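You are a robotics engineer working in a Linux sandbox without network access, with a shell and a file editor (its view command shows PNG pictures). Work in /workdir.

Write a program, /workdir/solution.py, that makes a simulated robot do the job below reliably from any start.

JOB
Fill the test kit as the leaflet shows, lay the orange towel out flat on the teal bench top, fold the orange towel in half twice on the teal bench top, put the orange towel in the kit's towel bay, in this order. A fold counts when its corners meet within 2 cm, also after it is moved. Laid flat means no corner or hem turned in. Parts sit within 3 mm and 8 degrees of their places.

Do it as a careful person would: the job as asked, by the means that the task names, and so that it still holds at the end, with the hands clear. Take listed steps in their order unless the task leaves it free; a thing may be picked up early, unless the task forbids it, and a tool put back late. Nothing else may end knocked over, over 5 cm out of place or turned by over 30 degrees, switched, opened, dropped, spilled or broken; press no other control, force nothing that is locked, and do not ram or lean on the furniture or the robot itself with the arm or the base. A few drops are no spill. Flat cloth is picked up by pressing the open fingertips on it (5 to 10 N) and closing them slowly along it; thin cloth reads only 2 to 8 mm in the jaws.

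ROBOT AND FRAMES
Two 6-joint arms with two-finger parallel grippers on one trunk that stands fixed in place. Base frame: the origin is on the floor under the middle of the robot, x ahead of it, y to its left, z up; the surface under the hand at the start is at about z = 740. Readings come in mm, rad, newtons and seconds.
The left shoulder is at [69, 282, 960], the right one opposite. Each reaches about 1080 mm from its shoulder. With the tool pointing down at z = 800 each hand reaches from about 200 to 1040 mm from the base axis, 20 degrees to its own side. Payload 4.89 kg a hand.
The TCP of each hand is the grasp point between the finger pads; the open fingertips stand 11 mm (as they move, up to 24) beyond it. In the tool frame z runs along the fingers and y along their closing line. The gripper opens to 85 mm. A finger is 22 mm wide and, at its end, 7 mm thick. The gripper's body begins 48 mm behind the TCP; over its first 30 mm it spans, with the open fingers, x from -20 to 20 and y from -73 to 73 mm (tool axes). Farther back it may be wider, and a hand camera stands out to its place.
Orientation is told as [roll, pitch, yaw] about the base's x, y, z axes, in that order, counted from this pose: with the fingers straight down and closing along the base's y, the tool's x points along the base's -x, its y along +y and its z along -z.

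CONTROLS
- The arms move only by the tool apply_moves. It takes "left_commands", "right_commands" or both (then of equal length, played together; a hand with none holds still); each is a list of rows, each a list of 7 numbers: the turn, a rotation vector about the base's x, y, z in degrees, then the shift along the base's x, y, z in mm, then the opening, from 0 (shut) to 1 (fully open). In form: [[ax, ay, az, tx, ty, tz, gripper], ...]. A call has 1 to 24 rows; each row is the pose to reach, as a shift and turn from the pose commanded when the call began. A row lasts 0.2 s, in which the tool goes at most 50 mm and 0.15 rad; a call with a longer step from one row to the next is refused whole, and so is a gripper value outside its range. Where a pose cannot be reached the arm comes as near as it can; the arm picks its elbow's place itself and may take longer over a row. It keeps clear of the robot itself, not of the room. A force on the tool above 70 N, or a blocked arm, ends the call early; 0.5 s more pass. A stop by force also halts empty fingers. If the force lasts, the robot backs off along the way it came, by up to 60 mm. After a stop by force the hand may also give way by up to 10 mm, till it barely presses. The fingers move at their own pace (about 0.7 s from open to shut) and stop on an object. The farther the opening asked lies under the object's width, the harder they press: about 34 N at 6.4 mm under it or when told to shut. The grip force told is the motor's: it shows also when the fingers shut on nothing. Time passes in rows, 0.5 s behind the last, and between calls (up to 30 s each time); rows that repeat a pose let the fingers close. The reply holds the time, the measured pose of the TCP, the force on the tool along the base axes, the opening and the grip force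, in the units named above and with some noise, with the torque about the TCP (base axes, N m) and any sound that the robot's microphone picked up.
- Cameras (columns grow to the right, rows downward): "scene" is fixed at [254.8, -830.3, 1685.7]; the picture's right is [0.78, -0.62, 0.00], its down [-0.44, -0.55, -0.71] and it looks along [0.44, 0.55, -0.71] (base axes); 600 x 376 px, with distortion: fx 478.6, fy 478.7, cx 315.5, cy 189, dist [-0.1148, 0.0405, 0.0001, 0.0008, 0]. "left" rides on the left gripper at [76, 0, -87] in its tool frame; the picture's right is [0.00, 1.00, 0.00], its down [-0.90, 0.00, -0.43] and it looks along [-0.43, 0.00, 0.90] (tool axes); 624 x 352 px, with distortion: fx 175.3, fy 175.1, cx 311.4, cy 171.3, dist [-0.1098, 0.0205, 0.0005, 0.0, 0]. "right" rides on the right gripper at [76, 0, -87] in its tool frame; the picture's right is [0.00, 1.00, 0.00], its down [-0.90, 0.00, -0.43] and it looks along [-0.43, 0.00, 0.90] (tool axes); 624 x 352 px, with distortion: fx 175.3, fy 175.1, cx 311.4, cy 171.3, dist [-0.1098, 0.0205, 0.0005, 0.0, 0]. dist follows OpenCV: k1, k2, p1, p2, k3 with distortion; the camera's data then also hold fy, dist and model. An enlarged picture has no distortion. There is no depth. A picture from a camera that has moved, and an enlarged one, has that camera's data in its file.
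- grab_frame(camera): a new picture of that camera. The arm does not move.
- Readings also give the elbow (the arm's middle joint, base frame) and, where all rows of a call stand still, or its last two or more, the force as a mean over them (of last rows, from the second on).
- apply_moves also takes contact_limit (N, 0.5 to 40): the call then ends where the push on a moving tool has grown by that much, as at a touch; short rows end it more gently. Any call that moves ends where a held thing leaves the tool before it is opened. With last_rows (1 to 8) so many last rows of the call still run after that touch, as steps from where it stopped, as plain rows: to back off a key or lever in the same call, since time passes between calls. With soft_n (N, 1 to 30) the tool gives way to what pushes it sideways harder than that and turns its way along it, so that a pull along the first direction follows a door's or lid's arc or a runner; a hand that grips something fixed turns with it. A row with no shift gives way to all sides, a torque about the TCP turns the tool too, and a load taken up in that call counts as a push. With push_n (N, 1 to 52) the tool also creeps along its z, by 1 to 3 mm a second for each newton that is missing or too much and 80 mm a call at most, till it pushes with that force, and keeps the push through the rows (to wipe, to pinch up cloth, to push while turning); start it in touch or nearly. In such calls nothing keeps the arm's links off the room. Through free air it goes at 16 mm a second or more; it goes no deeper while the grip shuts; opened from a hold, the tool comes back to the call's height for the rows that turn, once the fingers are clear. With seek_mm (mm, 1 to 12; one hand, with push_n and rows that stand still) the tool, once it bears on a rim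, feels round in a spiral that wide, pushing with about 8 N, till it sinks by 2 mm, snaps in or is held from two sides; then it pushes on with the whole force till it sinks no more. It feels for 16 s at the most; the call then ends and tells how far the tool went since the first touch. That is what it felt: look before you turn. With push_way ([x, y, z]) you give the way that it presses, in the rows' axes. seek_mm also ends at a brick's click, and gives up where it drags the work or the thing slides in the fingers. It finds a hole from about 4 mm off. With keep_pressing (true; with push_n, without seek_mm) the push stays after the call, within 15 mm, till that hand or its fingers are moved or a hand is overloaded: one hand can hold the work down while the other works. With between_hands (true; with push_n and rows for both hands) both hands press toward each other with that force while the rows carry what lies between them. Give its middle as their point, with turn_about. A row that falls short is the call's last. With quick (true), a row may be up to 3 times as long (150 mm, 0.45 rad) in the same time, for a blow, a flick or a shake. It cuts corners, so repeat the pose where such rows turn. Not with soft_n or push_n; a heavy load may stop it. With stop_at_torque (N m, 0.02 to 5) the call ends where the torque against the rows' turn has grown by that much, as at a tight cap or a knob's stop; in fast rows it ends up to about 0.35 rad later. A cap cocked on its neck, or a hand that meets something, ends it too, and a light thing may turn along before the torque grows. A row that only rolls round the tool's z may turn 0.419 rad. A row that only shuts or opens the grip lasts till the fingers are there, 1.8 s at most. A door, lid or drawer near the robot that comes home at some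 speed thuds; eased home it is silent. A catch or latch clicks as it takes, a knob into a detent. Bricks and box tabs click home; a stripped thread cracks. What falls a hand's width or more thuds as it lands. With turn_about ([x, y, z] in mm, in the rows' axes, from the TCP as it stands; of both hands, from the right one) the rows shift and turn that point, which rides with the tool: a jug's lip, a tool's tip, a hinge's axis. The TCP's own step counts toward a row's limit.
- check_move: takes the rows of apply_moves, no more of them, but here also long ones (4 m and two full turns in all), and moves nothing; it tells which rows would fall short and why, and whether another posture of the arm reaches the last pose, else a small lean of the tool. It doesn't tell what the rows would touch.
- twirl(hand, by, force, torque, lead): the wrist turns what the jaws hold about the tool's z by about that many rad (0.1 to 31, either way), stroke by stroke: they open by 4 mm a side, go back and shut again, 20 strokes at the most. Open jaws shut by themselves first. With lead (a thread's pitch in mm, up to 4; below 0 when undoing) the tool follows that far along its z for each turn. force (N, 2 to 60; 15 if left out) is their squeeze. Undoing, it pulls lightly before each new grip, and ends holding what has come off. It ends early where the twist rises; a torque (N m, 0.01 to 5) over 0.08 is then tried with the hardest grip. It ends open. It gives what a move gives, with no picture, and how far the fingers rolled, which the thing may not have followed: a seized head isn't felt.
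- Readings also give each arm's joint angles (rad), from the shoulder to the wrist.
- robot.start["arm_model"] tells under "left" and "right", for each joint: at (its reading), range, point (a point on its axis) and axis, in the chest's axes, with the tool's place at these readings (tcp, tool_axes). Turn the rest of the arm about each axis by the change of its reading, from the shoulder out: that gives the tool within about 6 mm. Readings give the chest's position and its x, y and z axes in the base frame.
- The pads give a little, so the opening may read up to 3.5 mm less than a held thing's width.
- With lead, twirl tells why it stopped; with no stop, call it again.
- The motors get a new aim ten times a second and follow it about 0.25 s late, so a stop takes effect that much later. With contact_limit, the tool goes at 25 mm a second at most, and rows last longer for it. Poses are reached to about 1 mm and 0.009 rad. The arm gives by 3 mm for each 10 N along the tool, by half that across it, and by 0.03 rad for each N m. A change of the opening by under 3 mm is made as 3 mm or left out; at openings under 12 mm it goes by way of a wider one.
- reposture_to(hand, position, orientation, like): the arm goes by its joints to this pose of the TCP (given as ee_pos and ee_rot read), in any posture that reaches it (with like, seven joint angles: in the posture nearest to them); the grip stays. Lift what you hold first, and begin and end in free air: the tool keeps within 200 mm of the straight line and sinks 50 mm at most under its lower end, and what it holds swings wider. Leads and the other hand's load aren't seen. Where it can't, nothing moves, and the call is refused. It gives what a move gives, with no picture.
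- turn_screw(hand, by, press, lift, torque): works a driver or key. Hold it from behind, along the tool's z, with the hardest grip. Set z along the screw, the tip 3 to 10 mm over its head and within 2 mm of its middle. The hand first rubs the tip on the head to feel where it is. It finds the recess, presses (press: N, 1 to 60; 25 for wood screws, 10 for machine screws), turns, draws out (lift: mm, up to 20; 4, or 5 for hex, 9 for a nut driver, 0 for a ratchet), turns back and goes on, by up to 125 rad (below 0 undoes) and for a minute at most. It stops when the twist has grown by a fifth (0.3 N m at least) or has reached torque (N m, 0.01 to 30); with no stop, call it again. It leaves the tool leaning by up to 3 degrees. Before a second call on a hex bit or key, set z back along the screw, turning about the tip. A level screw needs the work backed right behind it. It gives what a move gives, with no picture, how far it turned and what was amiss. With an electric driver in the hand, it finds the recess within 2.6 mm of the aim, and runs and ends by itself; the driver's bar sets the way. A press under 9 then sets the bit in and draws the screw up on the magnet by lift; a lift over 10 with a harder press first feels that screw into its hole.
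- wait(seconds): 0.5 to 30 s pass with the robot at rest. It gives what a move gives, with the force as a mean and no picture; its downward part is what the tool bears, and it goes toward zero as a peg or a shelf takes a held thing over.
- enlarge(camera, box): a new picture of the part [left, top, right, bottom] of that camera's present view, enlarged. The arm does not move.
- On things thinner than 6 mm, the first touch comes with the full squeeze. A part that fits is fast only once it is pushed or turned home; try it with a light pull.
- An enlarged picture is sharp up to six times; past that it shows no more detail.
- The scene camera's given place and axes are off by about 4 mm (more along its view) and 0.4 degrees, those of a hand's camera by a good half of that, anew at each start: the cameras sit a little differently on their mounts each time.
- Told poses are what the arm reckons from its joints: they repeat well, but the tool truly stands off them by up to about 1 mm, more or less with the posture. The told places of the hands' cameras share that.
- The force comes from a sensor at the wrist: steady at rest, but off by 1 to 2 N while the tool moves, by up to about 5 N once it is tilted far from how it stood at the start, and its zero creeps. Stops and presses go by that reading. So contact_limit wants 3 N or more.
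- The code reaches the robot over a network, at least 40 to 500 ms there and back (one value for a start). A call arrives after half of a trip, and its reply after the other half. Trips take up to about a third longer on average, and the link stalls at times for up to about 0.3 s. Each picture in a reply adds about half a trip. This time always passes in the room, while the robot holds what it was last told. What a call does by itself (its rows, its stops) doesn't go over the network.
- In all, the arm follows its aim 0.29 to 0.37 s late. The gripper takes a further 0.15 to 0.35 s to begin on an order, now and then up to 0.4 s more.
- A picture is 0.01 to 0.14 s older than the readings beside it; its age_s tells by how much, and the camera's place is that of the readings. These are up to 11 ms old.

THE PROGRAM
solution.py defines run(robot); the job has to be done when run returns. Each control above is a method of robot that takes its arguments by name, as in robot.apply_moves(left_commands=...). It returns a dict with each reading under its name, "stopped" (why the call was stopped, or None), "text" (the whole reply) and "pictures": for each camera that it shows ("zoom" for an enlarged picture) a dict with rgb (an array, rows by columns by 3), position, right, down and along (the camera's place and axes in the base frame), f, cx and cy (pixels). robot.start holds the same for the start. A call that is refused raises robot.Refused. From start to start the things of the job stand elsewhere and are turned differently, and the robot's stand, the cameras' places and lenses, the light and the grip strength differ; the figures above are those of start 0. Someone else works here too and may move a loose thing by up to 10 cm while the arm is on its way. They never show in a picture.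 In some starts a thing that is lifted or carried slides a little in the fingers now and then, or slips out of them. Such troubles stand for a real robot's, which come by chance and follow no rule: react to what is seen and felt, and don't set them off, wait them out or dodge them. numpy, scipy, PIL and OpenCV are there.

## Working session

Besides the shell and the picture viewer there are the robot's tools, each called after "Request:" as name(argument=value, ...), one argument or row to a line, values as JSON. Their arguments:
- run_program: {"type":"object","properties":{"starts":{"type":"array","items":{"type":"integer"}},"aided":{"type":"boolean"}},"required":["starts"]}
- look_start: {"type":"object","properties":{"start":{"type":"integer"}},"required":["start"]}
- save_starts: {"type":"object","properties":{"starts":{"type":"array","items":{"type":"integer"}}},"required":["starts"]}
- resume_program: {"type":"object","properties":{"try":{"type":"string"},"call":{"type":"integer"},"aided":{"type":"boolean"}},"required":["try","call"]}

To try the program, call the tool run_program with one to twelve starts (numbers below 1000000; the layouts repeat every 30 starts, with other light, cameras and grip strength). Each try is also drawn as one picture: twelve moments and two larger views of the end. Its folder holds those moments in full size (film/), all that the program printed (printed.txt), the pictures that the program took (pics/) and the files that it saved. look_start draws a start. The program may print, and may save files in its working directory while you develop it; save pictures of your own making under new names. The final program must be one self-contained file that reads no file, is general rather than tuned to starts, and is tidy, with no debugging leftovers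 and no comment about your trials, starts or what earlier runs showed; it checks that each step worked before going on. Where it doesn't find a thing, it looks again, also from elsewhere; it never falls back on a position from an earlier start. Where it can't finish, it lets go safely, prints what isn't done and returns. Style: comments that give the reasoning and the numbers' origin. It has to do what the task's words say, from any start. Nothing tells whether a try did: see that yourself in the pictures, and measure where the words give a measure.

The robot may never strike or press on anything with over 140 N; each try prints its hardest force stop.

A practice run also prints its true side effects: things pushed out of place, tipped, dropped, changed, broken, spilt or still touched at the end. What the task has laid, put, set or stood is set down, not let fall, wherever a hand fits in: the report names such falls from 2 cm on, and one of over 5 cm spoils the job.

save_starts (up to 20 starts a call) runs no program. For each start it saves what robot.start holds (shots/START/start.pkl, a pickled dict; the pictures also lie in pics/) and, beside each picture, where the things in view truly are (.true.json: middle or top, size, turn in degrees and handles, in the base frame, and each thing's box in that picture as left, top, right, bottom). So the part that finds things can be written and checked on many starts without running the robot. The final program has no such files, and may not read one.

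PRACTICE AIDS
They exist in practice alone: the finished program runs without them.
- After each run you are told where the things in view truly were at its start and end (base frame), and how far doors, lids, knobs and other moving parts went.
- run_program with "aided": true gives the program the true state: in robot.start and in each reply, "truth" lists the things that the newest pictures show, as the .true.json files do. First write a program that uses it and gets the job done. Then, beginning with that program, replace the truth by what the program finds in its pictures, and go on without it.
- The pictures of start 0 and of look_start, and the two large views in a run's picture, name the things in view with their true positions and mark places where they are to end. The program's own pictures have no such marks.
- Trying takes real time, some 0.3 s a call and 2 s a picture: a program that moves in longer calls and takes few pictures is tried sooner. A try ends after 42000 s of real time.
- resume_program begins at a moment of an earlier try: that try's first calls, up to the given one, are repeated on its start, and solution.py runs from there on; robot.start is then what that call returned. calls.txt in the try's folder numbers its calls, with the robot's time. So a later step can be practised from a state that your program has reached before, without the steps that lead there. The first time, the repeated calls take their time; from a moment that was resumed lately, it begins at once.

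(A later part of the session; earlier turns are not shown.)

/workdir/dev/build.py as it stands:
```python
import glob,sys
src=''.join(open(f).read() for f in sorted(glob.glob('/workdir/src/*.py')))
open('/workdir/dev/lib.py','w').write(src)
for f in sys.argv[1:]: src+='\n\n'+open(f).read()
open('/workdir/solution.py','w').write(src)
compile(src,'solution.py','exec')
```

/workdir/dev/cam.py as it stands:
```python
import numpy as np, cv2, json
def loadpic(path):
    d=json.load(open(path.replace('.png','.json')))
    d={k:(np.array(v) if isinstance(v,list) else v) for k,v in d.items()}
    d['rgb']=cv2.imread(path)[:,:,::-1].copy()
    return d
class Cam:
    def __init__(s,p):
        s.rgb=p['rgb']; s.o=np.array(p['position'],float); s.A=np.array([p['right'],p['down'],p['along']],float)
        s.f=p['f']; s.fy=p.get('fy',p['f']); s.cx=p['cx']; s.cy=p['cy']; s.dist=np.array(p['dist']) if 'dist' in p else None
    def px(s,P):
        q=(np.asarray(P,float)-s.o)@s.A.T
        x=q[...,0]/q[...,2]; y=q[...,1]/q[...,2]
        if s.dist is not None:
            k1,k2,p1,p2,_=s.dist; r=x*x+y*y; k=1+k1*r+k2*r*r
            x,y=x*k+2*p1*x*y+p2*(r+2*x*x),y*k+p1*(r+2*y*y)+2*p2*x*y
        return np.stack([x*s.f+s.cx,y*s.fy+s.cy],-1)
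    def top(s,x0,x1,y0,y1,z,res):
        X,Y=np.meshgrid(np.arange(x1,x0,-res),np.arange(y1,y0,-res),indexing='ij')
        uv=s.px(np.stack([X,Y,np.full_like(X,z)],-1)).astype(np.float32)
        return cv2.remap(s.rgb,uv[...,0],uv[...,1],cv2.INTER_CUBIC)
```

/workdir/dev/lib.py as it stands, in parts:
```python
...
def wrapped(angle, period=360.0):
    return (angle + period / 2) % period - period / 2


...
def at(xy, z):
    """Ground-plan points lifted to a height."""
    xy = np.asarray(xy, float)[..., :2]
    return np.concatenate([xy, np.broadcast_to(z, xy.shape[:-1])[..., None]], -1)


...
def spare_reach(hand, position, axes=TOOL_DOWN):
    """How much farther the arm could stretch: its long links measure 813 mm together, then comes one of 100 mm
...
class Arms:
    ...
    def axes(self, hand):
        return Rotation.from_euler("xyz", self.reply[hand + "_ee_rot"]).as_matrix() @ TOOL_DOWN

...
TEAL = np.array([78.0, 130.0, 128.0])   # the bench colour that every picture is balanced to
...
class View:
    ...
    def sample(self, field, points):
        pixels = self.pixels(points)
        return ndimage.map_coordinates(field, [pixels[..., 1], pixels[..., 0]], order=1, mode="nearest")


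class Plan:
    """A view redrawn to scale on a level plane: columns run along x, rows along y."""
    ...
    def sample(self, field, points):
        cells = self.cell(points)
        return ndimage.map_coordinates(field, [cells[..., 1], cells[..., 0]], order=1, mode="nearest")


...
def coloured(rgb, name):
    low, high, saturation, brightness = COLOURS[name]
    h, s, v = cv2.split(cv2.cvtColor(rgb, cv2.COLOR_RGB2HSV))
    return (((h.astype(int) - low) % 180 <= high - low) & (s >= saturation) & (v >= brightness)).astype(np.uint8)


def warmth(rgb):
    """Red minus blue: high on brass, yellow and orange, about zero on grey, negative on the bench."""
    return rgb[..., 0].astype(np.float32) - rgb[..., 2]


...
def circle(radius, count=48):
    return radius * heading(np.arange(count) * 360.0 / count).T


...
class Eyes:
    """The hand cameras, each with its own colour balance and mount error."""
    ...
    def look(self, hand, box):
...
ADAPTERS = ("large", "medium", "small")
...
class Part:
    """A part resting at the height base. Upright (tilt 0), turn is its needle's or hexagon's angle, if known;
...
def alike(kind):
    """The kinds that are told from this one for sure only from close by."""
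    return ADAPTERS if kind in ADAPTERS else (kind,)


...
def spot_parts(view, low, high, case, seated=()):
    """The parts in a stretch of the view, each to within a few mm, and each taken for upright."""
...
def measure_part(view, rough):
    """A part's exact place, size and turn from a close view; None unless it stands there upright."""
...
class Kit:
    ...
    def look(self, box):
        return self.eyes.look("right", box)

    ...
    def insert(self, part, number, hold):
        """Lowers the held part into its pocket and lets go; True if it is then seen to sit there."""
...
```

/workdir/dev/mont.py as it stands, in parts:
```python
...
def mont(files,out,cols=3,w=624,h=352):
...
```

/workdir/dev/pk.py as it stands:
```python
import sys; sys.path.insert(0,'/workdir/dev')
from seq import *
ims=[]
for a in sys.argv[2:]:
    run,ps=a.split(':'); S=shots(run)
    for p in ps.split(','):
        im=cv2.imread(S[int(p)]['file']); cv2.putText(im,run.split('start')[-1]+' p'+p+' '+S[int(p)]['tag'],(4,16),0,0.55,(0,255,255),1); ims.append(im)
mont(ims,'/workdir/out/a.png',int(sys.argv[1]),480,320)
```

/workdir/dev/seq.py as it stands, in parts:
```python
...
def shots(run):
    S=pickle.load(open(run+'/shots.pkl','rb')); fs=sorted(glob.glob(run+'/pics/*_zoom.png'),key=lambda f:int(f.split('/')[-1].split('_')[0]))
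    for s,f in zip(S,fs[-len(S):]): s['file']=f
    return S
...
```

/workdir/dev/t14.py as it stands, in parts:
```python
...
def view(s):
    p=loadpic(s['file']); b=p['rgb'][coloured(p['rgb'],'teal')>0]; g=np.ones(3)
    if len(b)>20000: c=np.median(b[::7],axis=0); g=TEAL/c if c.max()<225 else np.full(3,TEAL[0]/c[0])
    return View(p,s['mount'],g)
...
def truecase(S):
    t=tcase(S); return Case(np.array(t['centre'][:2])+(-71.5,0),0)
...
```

View /workdir/out/a.png

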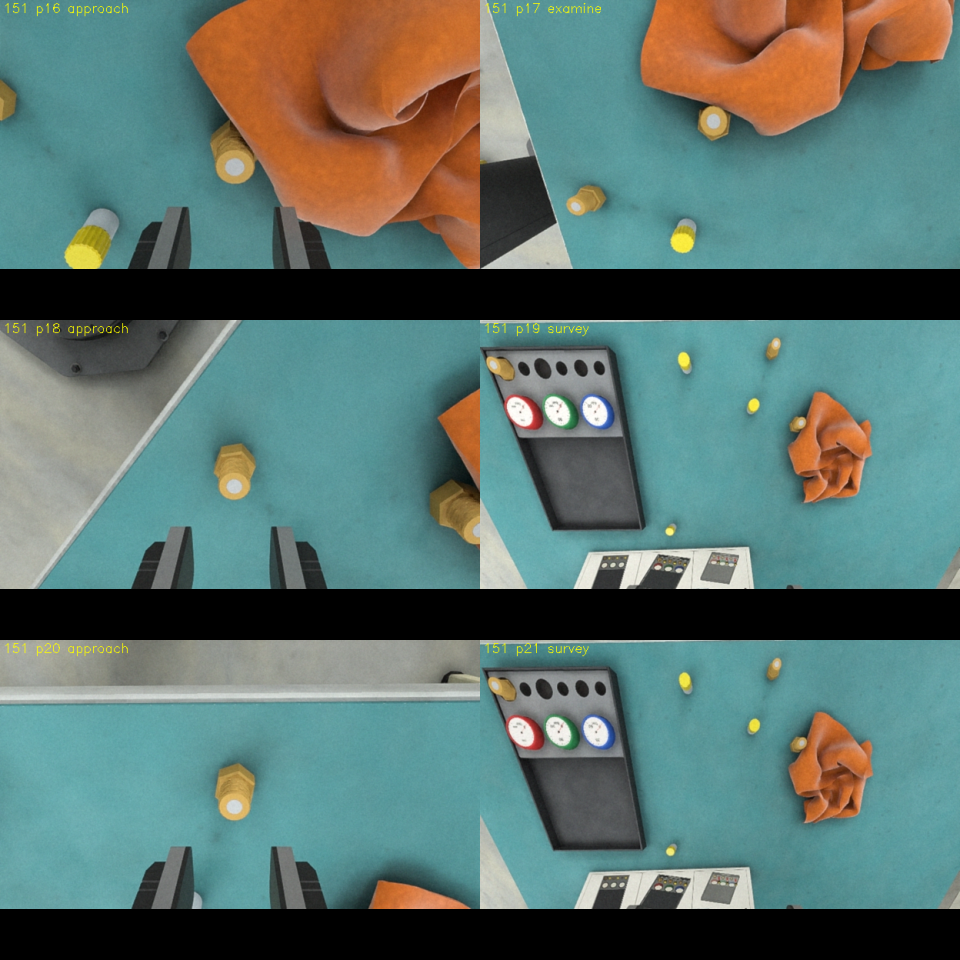

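```bash
cd /workdir; grep -v "^  #.* n[0-9]" runs/030_start159/log.txt | cut -c1-60 | awk '/^survey coupling/{f=1} f' | head -60 | paste -sd' ' | sed 's/right \[\[[^#a-z]*//g' | fold -w 200; cat > dev/t29.py <<'E'
import sys; sys.path.insert(0,'/workdir/dev')
from t14 import *
S=shots('runs/030_start151'); case=truecase(S)
for n in (3,16,19,21):
    v=view(S[n]); print(n,[(q.kind,*q.place.round().astype(int).tolist()) for q in spot_parts(v,v.place[:2]-(220,480),v.place[:2]+(320,480),case)])
v=view(S[16]); rough=Part('small',(458.9,147.3)); top=772
plan = Plan(v, rough.place - 40, rough.place + 40, top, 0.4)
brass = (warmth(plan.rgb) > 22).astype(np.uint8); h=cv2.cvtColor(plan.rgb,cv2.COLOR_RGB2HSV)
o=coloured(plan.rgb,'orange'); b=coloured(plan.rgb,'brass')
mont([plan.rgb[...,::-1].copy(),cv2.merge([brass*255,o*255,b*255]),cv2.applyColorMap(np.clip(h[...,0]*8.,0,255).astype(np.uint8),cv2.COLORMAP_JET)],'/workdir/out/a.png',3,400,400)
print(measure_part(v,rough))
E
python3 dev/t29.py
```

```text
survey coupling    #122 pic32 #124 pic33 #126 pic34 #128 pic35 #130 pic36 clear_case  locate_case    #132 pic37 locate_case -> View   #134 pic38 #136 pic39 approach coupling  survey coupling    #138 p
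ic40 #140 pic41 #142 pic42 #144 pic43 #146 pic44 clear_case  locate_case    #148 pic45 locate_case -> View   #150 pic46 #152 pic47 approach -> ('coupling', [784.9, -224.3], None, 0, 740.0) take ('coup
ling', [784.9, -224.3], None, 0, 740.0) -48.0  take -> 47.05 aim_at_pocket ('coupling', [784.9, -224.3], None, 0, 740.0)    #157 pic48 aim_at_pocket -> True insert ('coupling', [784.9, -224.3], None, 
0, 740.0) 8 47.05   #162 pic49 insert -> True clear_case  locate_case    #164 pic50 locate_case -> View measure_bench    #166 pic51 left [[630, 221, 741], [674, 156, 748], [469, 2   #168 pic52 left [[
630, 221, 741], [674, 156, 748], [469, 2   #170 pic53 left [[630, 221, 741], [674, 156, 748], [469, 2   #172 pic54 left [[630, 221, 741], [674, 156, 748], [469, 2 bench 403.9 525.2 [750.0, -70.0, 740.
0] [-1.3  2.3  1.3  0.  lay_flat  observe    #174 pic55 observe -> ('S', 0.305, [567.9, 212.0], ('Q', [135.0, 120.0, spread ({'left': [657.4, 170.5], 'right': [466.4, 199.5]}, - pinch ({'left': [657.4
, 170.5], 'right': [466.4, 199.5]}, -9 pinch -> True set_down ({'left': [657.4, 170.5], 'right': [466.4, 199.5]}, observe    #186 pic56 observe -> ('S', 0.525, [588.0, -42.6], ('Q', [247.0, 132.0, spr
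ead ({'left': [552.1, 79.5], 'right': [481.5, -130.7]}, - pinch ({'left': [552.1, 79.5], 'right': [481.5, -130.7]}, -1 pinch -> True set_down ({'left': [552.1, 79.5], 'right': [481.5, -130.7]}, observ
e 
3 [('red', 544, -26), ('green', 480, -120), ('blue', 651, 83), ('coupling', 672, -121), ('coupling', 366, -62), ('coupling', 429, 60), ('large', 436, -21), ('small', 346, 92), ('medium', 458, 152)]
16 [('coupling', 429, 61), ('small', 459, 147)]
19 [('red', 440, -354), ('blue', 440, -222), ('green', 440, -286), ('coupling', 672, -121), ('coupling', 366, -62), ('coupling', 430, 60), ('medium', 376, -371), ('small', 347, 92), ('medium', 458, 152)]
21 [('red', 439, -354), ('blue', 440, -221), ('green', 440, -288), ('coupling', 672, -121), ('coupling', 366, -62), ('coupling', 430, 61), ('medium', 375, -371), ('small', 347, 92), ('medium', 458, 152)]
None
```

View /workdir/out/a.png

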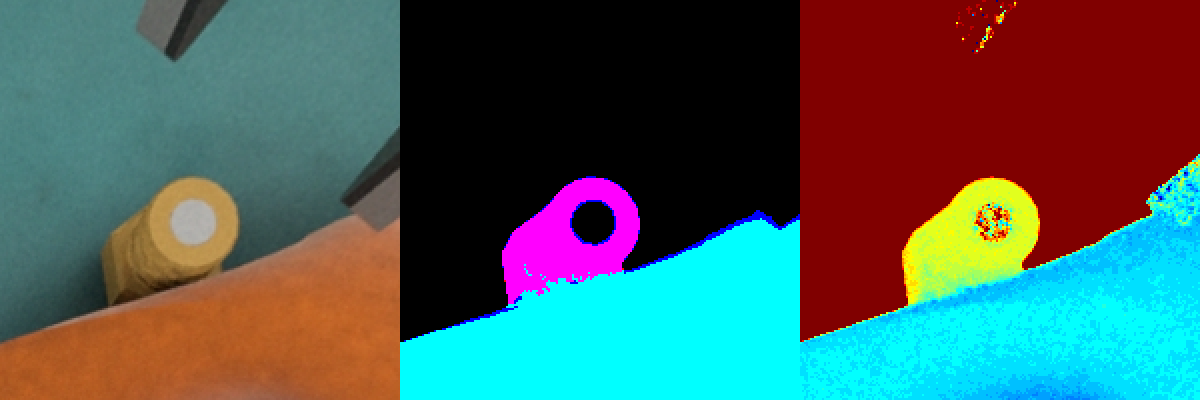

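```bash
cd /workdir; cat > dev/t29.py <<'E'
import sys; sys.path.insert(0,'/workdir/dev')
from t14 import *
S=shots('runs/030_start159'); case=truecase(S)
for n in (3,32,33,34,35,36,38,39,40,46,47):
    v=view(S[n]); print(n,v.place.round(),[(q.kind,*q.place.round().astype(int).tolist(),round(spare_reach('right',at(q.place,845)))) for q in spot_parts(v,v.place[:2]-(220,480),v.place[:2]+(320,480),case) if q.base==740])
E
python3 dev/t29.py; grep -n "#13[4-9] \|#15[0-3] " runs/030_start159/log.txt | cut -c1-120; python3 dev/pk.py 2 runs/030_start159:32,38,39,47
```

```text
3 [ 610. -104. 1218.] [('red', 690, -105, 208), ('green', 571, 10, 244), ('blue', 586, -122, 307), ('coupling', 660, -251, 289), ('coupling', 782, -222, 164), ('coupling', 591, -202, 337), ('medium', 501, -74, 351), ('large', 497, -10, 313), ('small', 702, 5, 142)]
32 [ 609. -105. 1217.] [('coupling', 779, -221, 166)]
33 [ 689. -215. 1217.] [('coupling', 784, -225, 163)]
34 [ 579.   65. 1217.] [('coupling', 780, -218, 164)]
35 [ 610. -395. 1218.] [('coupling', 784, -224, 163)]
36 [ 500. -105. 1218.] [('coupling', 778, -220, 168)]
38 [ 610. -105. 1217.] [('coupling', 783, -224, 164)]
39 [ 705. -224.  932.] []
40 [ 610. -105. 1218.] [('coupling', 784, -224, 163)]
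46 [ 610. -105. 1218.] [('coupling', 780, -221, 165)]
47 [ 703. -222.  933.] [('coupling', 785, -224, 161)]
214:  #134 pic38 right [[630, 221, 741], [674, 156, 748], [469, 214, 741], [553, 301, 755]] open 0.31 top 794.0
215:  #135 t237.8 r676 n8 R[782.1, -224.0, 844.6] F[-0.6, -0.2, -0.1] w32.0  
216:  #136 pic39 right [[630, 221, 741], [674, 156, 748], [469, 214, 741], [553, 301, 755]] open 0.31 top 794.0
219:  #137 t241.1 r684 n8 R[686.8, -105.4, 1129.8] F[-0.6, -0.2, 0.2] w84.8  
220:  #138 pic40 right [[630, 221, 741], [674, 156, 748], [469, 214, 741], [553, 301, 755]] open 0.31 top 794.0
221:  #139 t243.8 r691 n4 R[767.0, -215.7, 1129.6] F[-0.7, -0.7, 0.1] w84.8  
235:  #150 pic46 right [[630, 221, 741], [674, 156, 748], [469, 214, 741], [553, 301, 755]] open 0.31 top 794.0
236:  #151 t266.0 r748 n8 R[779.6, -222.0, 844.5] F[-0.2, -0.3, 0.3] w31.7  
237:  #152 pic47 right [[630, 221, 741], [674, 156, 748], [469, 214, 741], [553, 301, 755]] open 0.31 top 794.0
240:  #153 t268.4 r755 n4 R[784.4, -224.9, 809.1] F[-0.5, -0.3, 0.0] w31.7  
```

View /workdir/out/a.png

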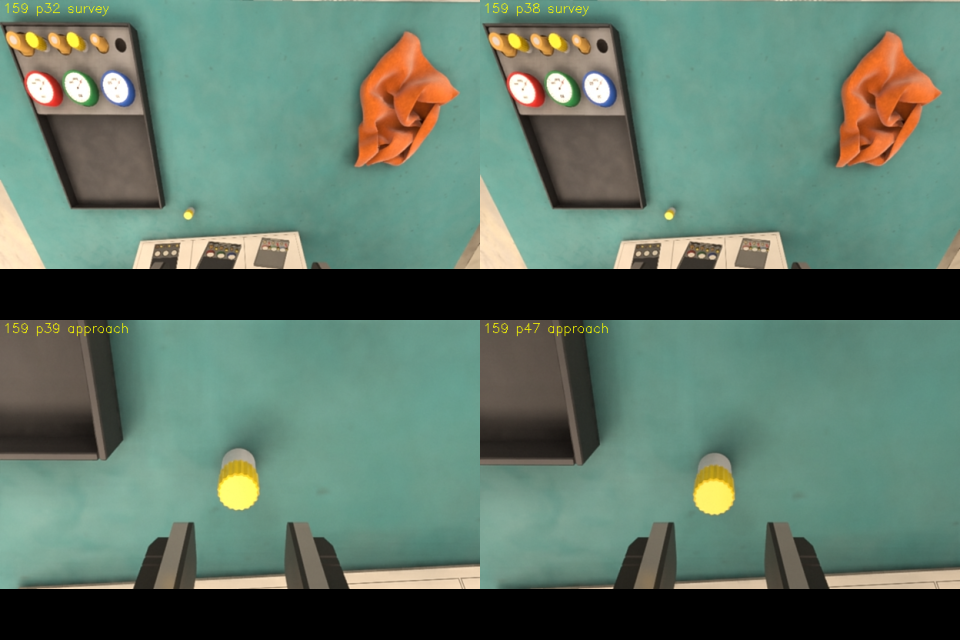

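```bash
cd /workdir; cat > dev/t30.py <<'E'
"""colours of coupling caps / adapter tops in approach pictures, after balance"""
import sys; sys.path.insert(0,'/workdir/dev')
from t14 import *
for run in sorted(glob.glob('runs/029_*')+glob.glob('runs/030_*')):
    S=shots(run); out={'coupling':[],'adapter':[]}; G=[]
    for n,s in enumerate(S):
        if s['tag']!='approach': continue
        v=view(s); p=loadpic(s['file']); G.append(v.white)
        T=[t for t in s['truth'] if t['name'].split()[-1] in out and t['tilt']<5]
        tcp=v.place+v.axes[2]*160
        T=[t for t in T if np.linalg.norm(np.array(t['centre'][:2])-tcp[:2])<25]
        for t in T:
            k=t['name'].split()[-1]; pts=at(np.array(t['centre'][:2])+circle(6.3),t['foot_top_z'][1])
            raw=[np.median(v.sample(p['rgb'][...,c].astype(float),pts)) for c in range(3)]
            h=cv2.cvtColor(v.rgb,cv2.COLOR_RGB2HSV); out[k].append([*raw,*[np.median(v.sample(h[...,c].astype(float),pts)) for c in range(3)]])
    print(run[-3:],'white',int(np.median(G)),*[f"{k} raw{np.median(a,0)[:3].astype(int).tolist()} H{np.min(a,0)[3]:.0f}-{np.max(a,0)[3]:.0f} S{np.min(a,0)[4]:.0f}-{np.max(a,0)[4]:.0f}" for k,a in out.items() if a])
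E
python3 dev/t30.py
```

```text
122 white 226 coupling raw[237, 214, 39] H26-27 S182-219 adapter raw[215, 176, 101] H20-20 S142-149
123 white 276 coupling raw[220, 204, 65] H26-26 S163-194 adapter raw[177, 145, 79] H19-20 S142-149
124 white 264 coupling raw[218, 198, 32] H26-26 S198-227 adapter raw[190, 156, 86] H19-20 S138-148
132 white 245 coupling raw[232, 210, 61] H26-26 S171-192 adapter raw[209, 173, 95] H20-20 S134-145
133 white 251 coupling raw[251, 232, 78] H27-28 S156-178 adapter raw[192, 152, 82] H19-20 S134-147
135 white 244 coupling raw[235, 216, 77] H27-28 S159-177 adapter raw[207, 162, 85] H20-20 S145-149
136 white 268 coupling raw[235, 215, 81] H26-27 S164-184 adapter raw[178, 141, 75] H20-20 S141-148
137 white 255 coupling raw[229, 194, 58] H26-26 S185-197 adapter raw[202, 152, 81] H19-20 S145-148
139 white 268 coupling raw[240, 210, 71] H26-27 S164-181 adapter raw[185, 145, 75] H20-20 S144-147
143 white 171 coupling raw[254, 254, 129] H35-36 S117-135 adapter raw[253, 208, 116] H23-26 S124-136
147 white 223 coupling raw[254, 236, 90] H28-30 S159-172 adapter raw[215, 169, 96] H20-20 S138-143
161 white 205 coupling raw[254, 239, 77] H28-32 S161-192 adapter raw[244, 197, 106] H20-21 S134-146
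150 white 261 coupling raw[225, 203, 28] H26-27 S220-223 adapter raw[184, 150, 80] H20-20 S145-148
151 white 214 adapter raw[211, 174, 97] H19-21 S137-148
155 white 288 coupling raw[215, 183, 29] H26-26 S212-220 adapter raw[169, 131, 72] H19-20 S150-152
156 white 306 coupling raw[210, 185, 23] H26-26 S199-226 adapter raw[166, 134, 67] H20-20 S142-149
157 white 202 coupling raw[254, 253, 117] H30-34 S134-137 adapter raw[233, 186, 101] H21-23 S131-139
158 white 228 coupling raw[254, 222, 75] H27-31 S148-174 adapter raw[220, 164, 80] H20-21 S142-150
159 white 191 coupling raw[255, 254, 115] H35-38 S126-140 adapter raw[246, 179, 87] H20-21 S137-149
160 white 256 coupling raw[237, 210, 60] H26-26 S181-193 adapter raw[207, 162, 84] H20-21 S141-149
164 white 186 coupling raw[254, 254, 118] H30-30 S135-148 adapter raw[253, 212, 117] H21-22 S135-142
168 white 268 coupling raw[237, 214, 77] H26-26 S170-177 adapter raw[181, 145, 80] H20-20 S140-144
170 white 243 coupling raw[252, 222, 55] H26-26 S195-207 adapter raw[206, 163, 85] H19-20 S145-151
171 white 221 coupling raw[254, 232, 38] H27-28 S171-222 adapter raw[216, 176, 93] H20-21 S143-144
```

```bash
cd /workdir; cat dev/expo.py; cat dev/seq.py | head -40
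```

```text
import sys,glob; sys.path.insert(0,'/workdir/dev')
from seq import *
seen=set()
for run in sorted(glob.glob('runs/0*_start*')):
    st=int(run.split('start')[-1])
    if st in seen: continue
    out=[]
    for cam in ('right','left','scene'):
        fs=sorted(glob.glob(run+f'/pics/000_{cam}.png'))
        if not fs: continue
        im=cv2.imread(fs[0])[...,::-1].copy(); m=coloured(im,'teal')>0
        out.append(f"{cam[0]} {np.median(im[m],axis=0).astype(int).tolist() if m.sum()>500 else None}")
    if out: seen.add(st); print(st,*out)
import sys,glob,pickle,re; sys.path.insert(0,'/workdir/dev')
from cam import loadpic; from lib import *; from mont import mont
def shots(run):
    S=pickle.load(open(run+'/shots.pkl','rb')); fs=sorted(glob.glob(run+'/pics/*_zoom.png'),key=lambda f:int(f.split('/')[-1].split('_')[0]))
    for s,f in zip(S,fs[-len(S):]): s['file']=f
    return S
def view(s):
    p=loadpic(s['file']); b=p['rgb'][coloured(p['rgb'],'teal')>0]
    return View(p,s['mount'],TEAL/np.median(b[::7],axis=0) if len(b)>20000 else 1.0)
def corners(s):
    t=[t for t in s['truth'] if t['name']=='orange towel']; return np.array(t[0]['own_corners'],float) if t else None
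def pinches(run):
    out={}; n=0
    for l in open(run+'/log.txt'):
        m=re.match(r'\s+#\d+ pic(\d+)',l)
        if m: n=int(m[1])
        m=re.match(r'pinch \(?(\{.*?\})',l)
        if m: out.setdefault(n,[]).append(eval(m[1]))
    return out
def tile(s,P=(),half=240,size=300,label=''):
    v=view(s); C=corners(s); sh=find_towel(v)
    c=(sh.outline.min(0)+sh.outline.max(0))/2 if sh else v.place[:2]
    pl=Plan(v,c-half,c+half,742,2*half/size); im=np.ascontiguousarray(pl.rgb[::-1,:,::-1])
    px=lambda p:(int(pl.cell(p)[0]),int(im.shape[0]-1-pl.cell(p)[1]))
    if C is not None:
        for k,p in enumerate(C): cv2.circle(im,px(p),2,(255,0,0),-1); cv2.putText(im,str(k),px(p),0,0.45,(255,255,255),1)
    for d in P:
        for h,p in d.items(): cv2.circle(im,px(np.array(p)),5,(0,255,255) if h=='left' else (0,255,0),1)
    cv2.putText(im,label,(2,12),0,0.4,(0,255,255),1)
    return im
if __name__=='__main__':
    cols=int(sys.argv[1]); ims=[]
    for run in sys.argv[2:]:
        S=shots(run); P=pinches(run); row=[]
        idx=[i for i,s in enumerate(S) if s['tag']=='observe' or (i==len(S)-1 and s['tag']=='')]
        for i,j in zip(idx,idx[1:]+[len(S)]):
            row.append(tile(S[i],sum([P.get(k,[]) for k in range(i,j)],[]),label=run.split('start')[-1]+f' p{i}'))
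        while len(row)%cols: row.append(np.zeros((300,300,3),np.uint8))
        ims+=row
    mont(ims,'/workdir/out/a.png',cols,300,300)
```

```bash
cd /workdir; cat > dev/t31.py <<'E'
"""exposure benchmark: survey + approach pictures made brighter/darker.  args: factors"""
import sys; sys.path.insert(0,'/workdir/dev')
from t14 import *
from multiprocessing import Pool
def fake(s,k):
    p=dict(loadpic(s['file'])); b=p['rgb'][coloured(p['rgb'],'teal')>0]; c=np.median(b[::7],axis=0)
    if k is not None: p['rgb']=np.clip(p['rgb']*(TEAL/c)*k,0,255).astype(np.uint8)
    class R:
        def enlarge(s,**k): return {'pictures':{'zoom':p}}
    e=Eyes(R()); e.mount['right']=s['mount']; return e.look('right',None)
kind=lambda t:[w for w in t['name'].split() if w!='test'][0]
def parts(s): return [t for t in s['truth'] if t['name'].split()[-1] in('gauge','adapter','coupling') and t['foot_top_z'][0]==740 and t['tilt']<5]
def job(a):
    run,k=a; S=shots(run); case=truecase(S); r=dict(n=0,miss=[],false=[],m=0,bad=[],err=[],turn=[])
    s=[s for s in S if s['tag']=='survey'][0]; v=fake(s,k)
    P=[p for p in spot_parts(v,v.place[:2]-(220,480),v.place[:2]+(320,480),case) if p.base==740]; T=parts(s)
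    r['n']=len(T); r['miss']=[kind(t) for t in T if not any(np.linalg.norm(p.place-t['centre'][:2])<12 and kind(t) in alike(p.kind) for p in P)]
    r['false']=[p.kind for p in P if not any(np.linalg.norm(p.place-t['centre'][:2])<12 and kind(t) in alike(p.kind) for t in T)]
    for n,s in enumerate(S):
        if s['tag']!='approach': continue
        v=fake(s,k); tcp=(v.place+v.axes[2]*160)[:2]
        for t in parts(s):
            c=np.array(t['centre'][:2],float)
            if np.linalg.norm(c-tcp)>25: continue
            r['m']+=1
            near=[p for p in spot_parts(v,c-130,c+130,case) if p.kind in alike(kind(t)) and np.linalg.norm(p.place-c)<25]
            q=near and measure_part(v,min(near,key=lambda p:np.linalg.norm(p.place-c)))
            if not q or q.kind!=kind(t) or np.linalg.norm(q.place-c)>2.2: r['bad'].append(f"{run[-3:]}p{n}{kind(t)[:3]}"+('?' if not near else '-' if not q else '!'))
            else:
                r['err'].append(np.linalg.norm(q.place-c))
                if q.kind in ADAPTERS: r['turn'].append(wrapped(q.turn-t['yaw']+180,60))
    return r
if __name__=='__main__':
    runs=sorted(glob.glob('runs/029_*')+glob.glob('runs/030_*'))
    calm=[r for r in runs if r[-3:] in('123','124','136','139','150','156','168','160')]
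    with Pool(2) as pool:
      for a in sys.argv[1:]:
        k=None if a=='real' else float(a[1:])*np.array({'w':(1.12,1,.9),'n':(1,1,1),'c':(.9,1,1.1)}[a[0]])
        R=pool.map(job,[(r,k) for r in (runs if k is None else calm)]); cat=lambda f:sum((r[f] for r in R),[])
        from collections import Counter
        print(a,'survey',sum(r['n'] for r in R),'miss',dict(Counter(cat('miss'))),'false',dict(Counter(cat('false'))),'close',sum(r['m'] for r in R),'bad',len(cat('bad')),cat('bad')[:7],'err %.2f turn %.1f/%.0f'%(np.mean(cat('err')),np.std(cat('turn')),np.abs(cat('turn')).max(initial=0)),flush=True)
E
python3 dev/build.py; time python3 dev/t31.py real n0.55 w1.2 w1.35 w1.5 n1.5 c1.5 w1.7 n1.7 n2.0
```

```text
real survey 216 miss {} false {} close 266 bad 3 ['151p16med-', '159p31cou?', '159p39cou?'] err 0.83 turn 1.8/5
n0.55 survey 72 miss {} false {} close 80 bad 0 [] err 0.77 turn 1.8/4
w1.2 survey 72 miss {} false {} close 80 bad 0 [] err 0.78 turn 2.1/6
w1.35 survey 72 miss {} false {'red': 2, 'coupling': 1} close 80 bad 0 [] err 0.80 turn 1.5/3
w1.5 survey 72 miss {} false {'coupling': 36, 'small': 29, 'medium': 4, 'large': 5} close 80 bad 0 [] err 0.80 turn 1.7/4
n1.5 survey 72 miss {} false {'red': 3, 'coupling': 2} close 80 bad 0 [] err 0.79 turn 2.0/4
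c1.5 survey 72 miss {} false {'coupling': 32, 'small': 31, 'large': 4, 'red': 2} close 80 bad 25 ['123p20lar-', '123p23lar-', '123p26med-', '123p29sma-', '124p16lar-', '124p19med-', '124p22sma-'] err 0.78 turn nan/0
w1.7 survey 72 miss {} false {'coupling': 47, 'medium': 4, 'small': 36, 'large': 7} close 80 bad 0 [] err 0.82 turn 1.8/5
n1.7 survey 72 miss {} false {'coupling': 24, 'small': 24} close 80 bad 0 [] err 0.81 turn 1.8/5
n2.0 survey 72 miss {} false {'coupling': 25, 'small': 25} close 80 bad 0 [] err 0.83 turn 2.0/5
numpy/_core/_methods.py:222: RuntimeWarning: Degrees of freedom <= 0 for slice
  ret = _var(a, axis=axis, dtype=dtype, out=out, ddof=ddof,
numpy/_core/_methods.py:180: RuntimeWarning: invalid value encountered in divide
  arrmean = um.true_divide(arrmean, div, out=arrmean,
numpy/_core/_methods.py:214: RuntimeWarning: invalid value encountered in scalar divide
  ret = ret.dtype.type(ret / rcount)

real	1m18.526s
user	1m53.584s
sys	0m2.349s
```

```bash
cd /workdir; ls; ls src dev; wc -l src/*.py solution.py
```

```text
dev
out
pics
runs
shots
solution.py
src
start0
dev:
60_towel_old.py
base.py
build.py
cam.py
cols.py
dims.py
expo.py
fitcase.py
harness.py
kin.py
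lib.py
main_kit.py
mock.py
mock2.py
mock3.py
mont.py
old_60_towel.txt
old_60_towel_013.txt
pk.py
rs.py
seq.py
sf.py
sg.py
sheet.py
sq.py
src_ctx6
states.py
sub.py
t1.py
t10.py
t11.py
t12.py
t13.py
t14.py
t15.py
t16.py
t17.py
t18.py
t19.py
t2.py
t20.py
t21.py
t22.py
t23.py
t24.py
t25.py
t26.py
t27.py
t28.py
t29.py
t3.py
t30.py
t31.py
t4.py
t5.py
t6.py
t7.py
t8.py
t9.py
x0.py
x1.py
x10.py
x11.py
x12.py
x13.py
x14.py
x15.py
x16.py
x17.py
x2.py
x3.py
x4.py
x5.py
x6.py
x7.py
x8.py
x9.py

src:
10_motion.py
20_vision.py
30_kit_vision.py
40_kit.py
50_towel_vision.py
60_towel.py
90_run.py
   166 src/10_motion.py
   138 src/20_vision.py
   339 src/30_kit_vision.py
   385 src/40_kit.py
   174 src/50_towel_vision.py
   494 src/60_towel.py
    25 src/90_run.py
  1721 solution.py
  3442 total
```

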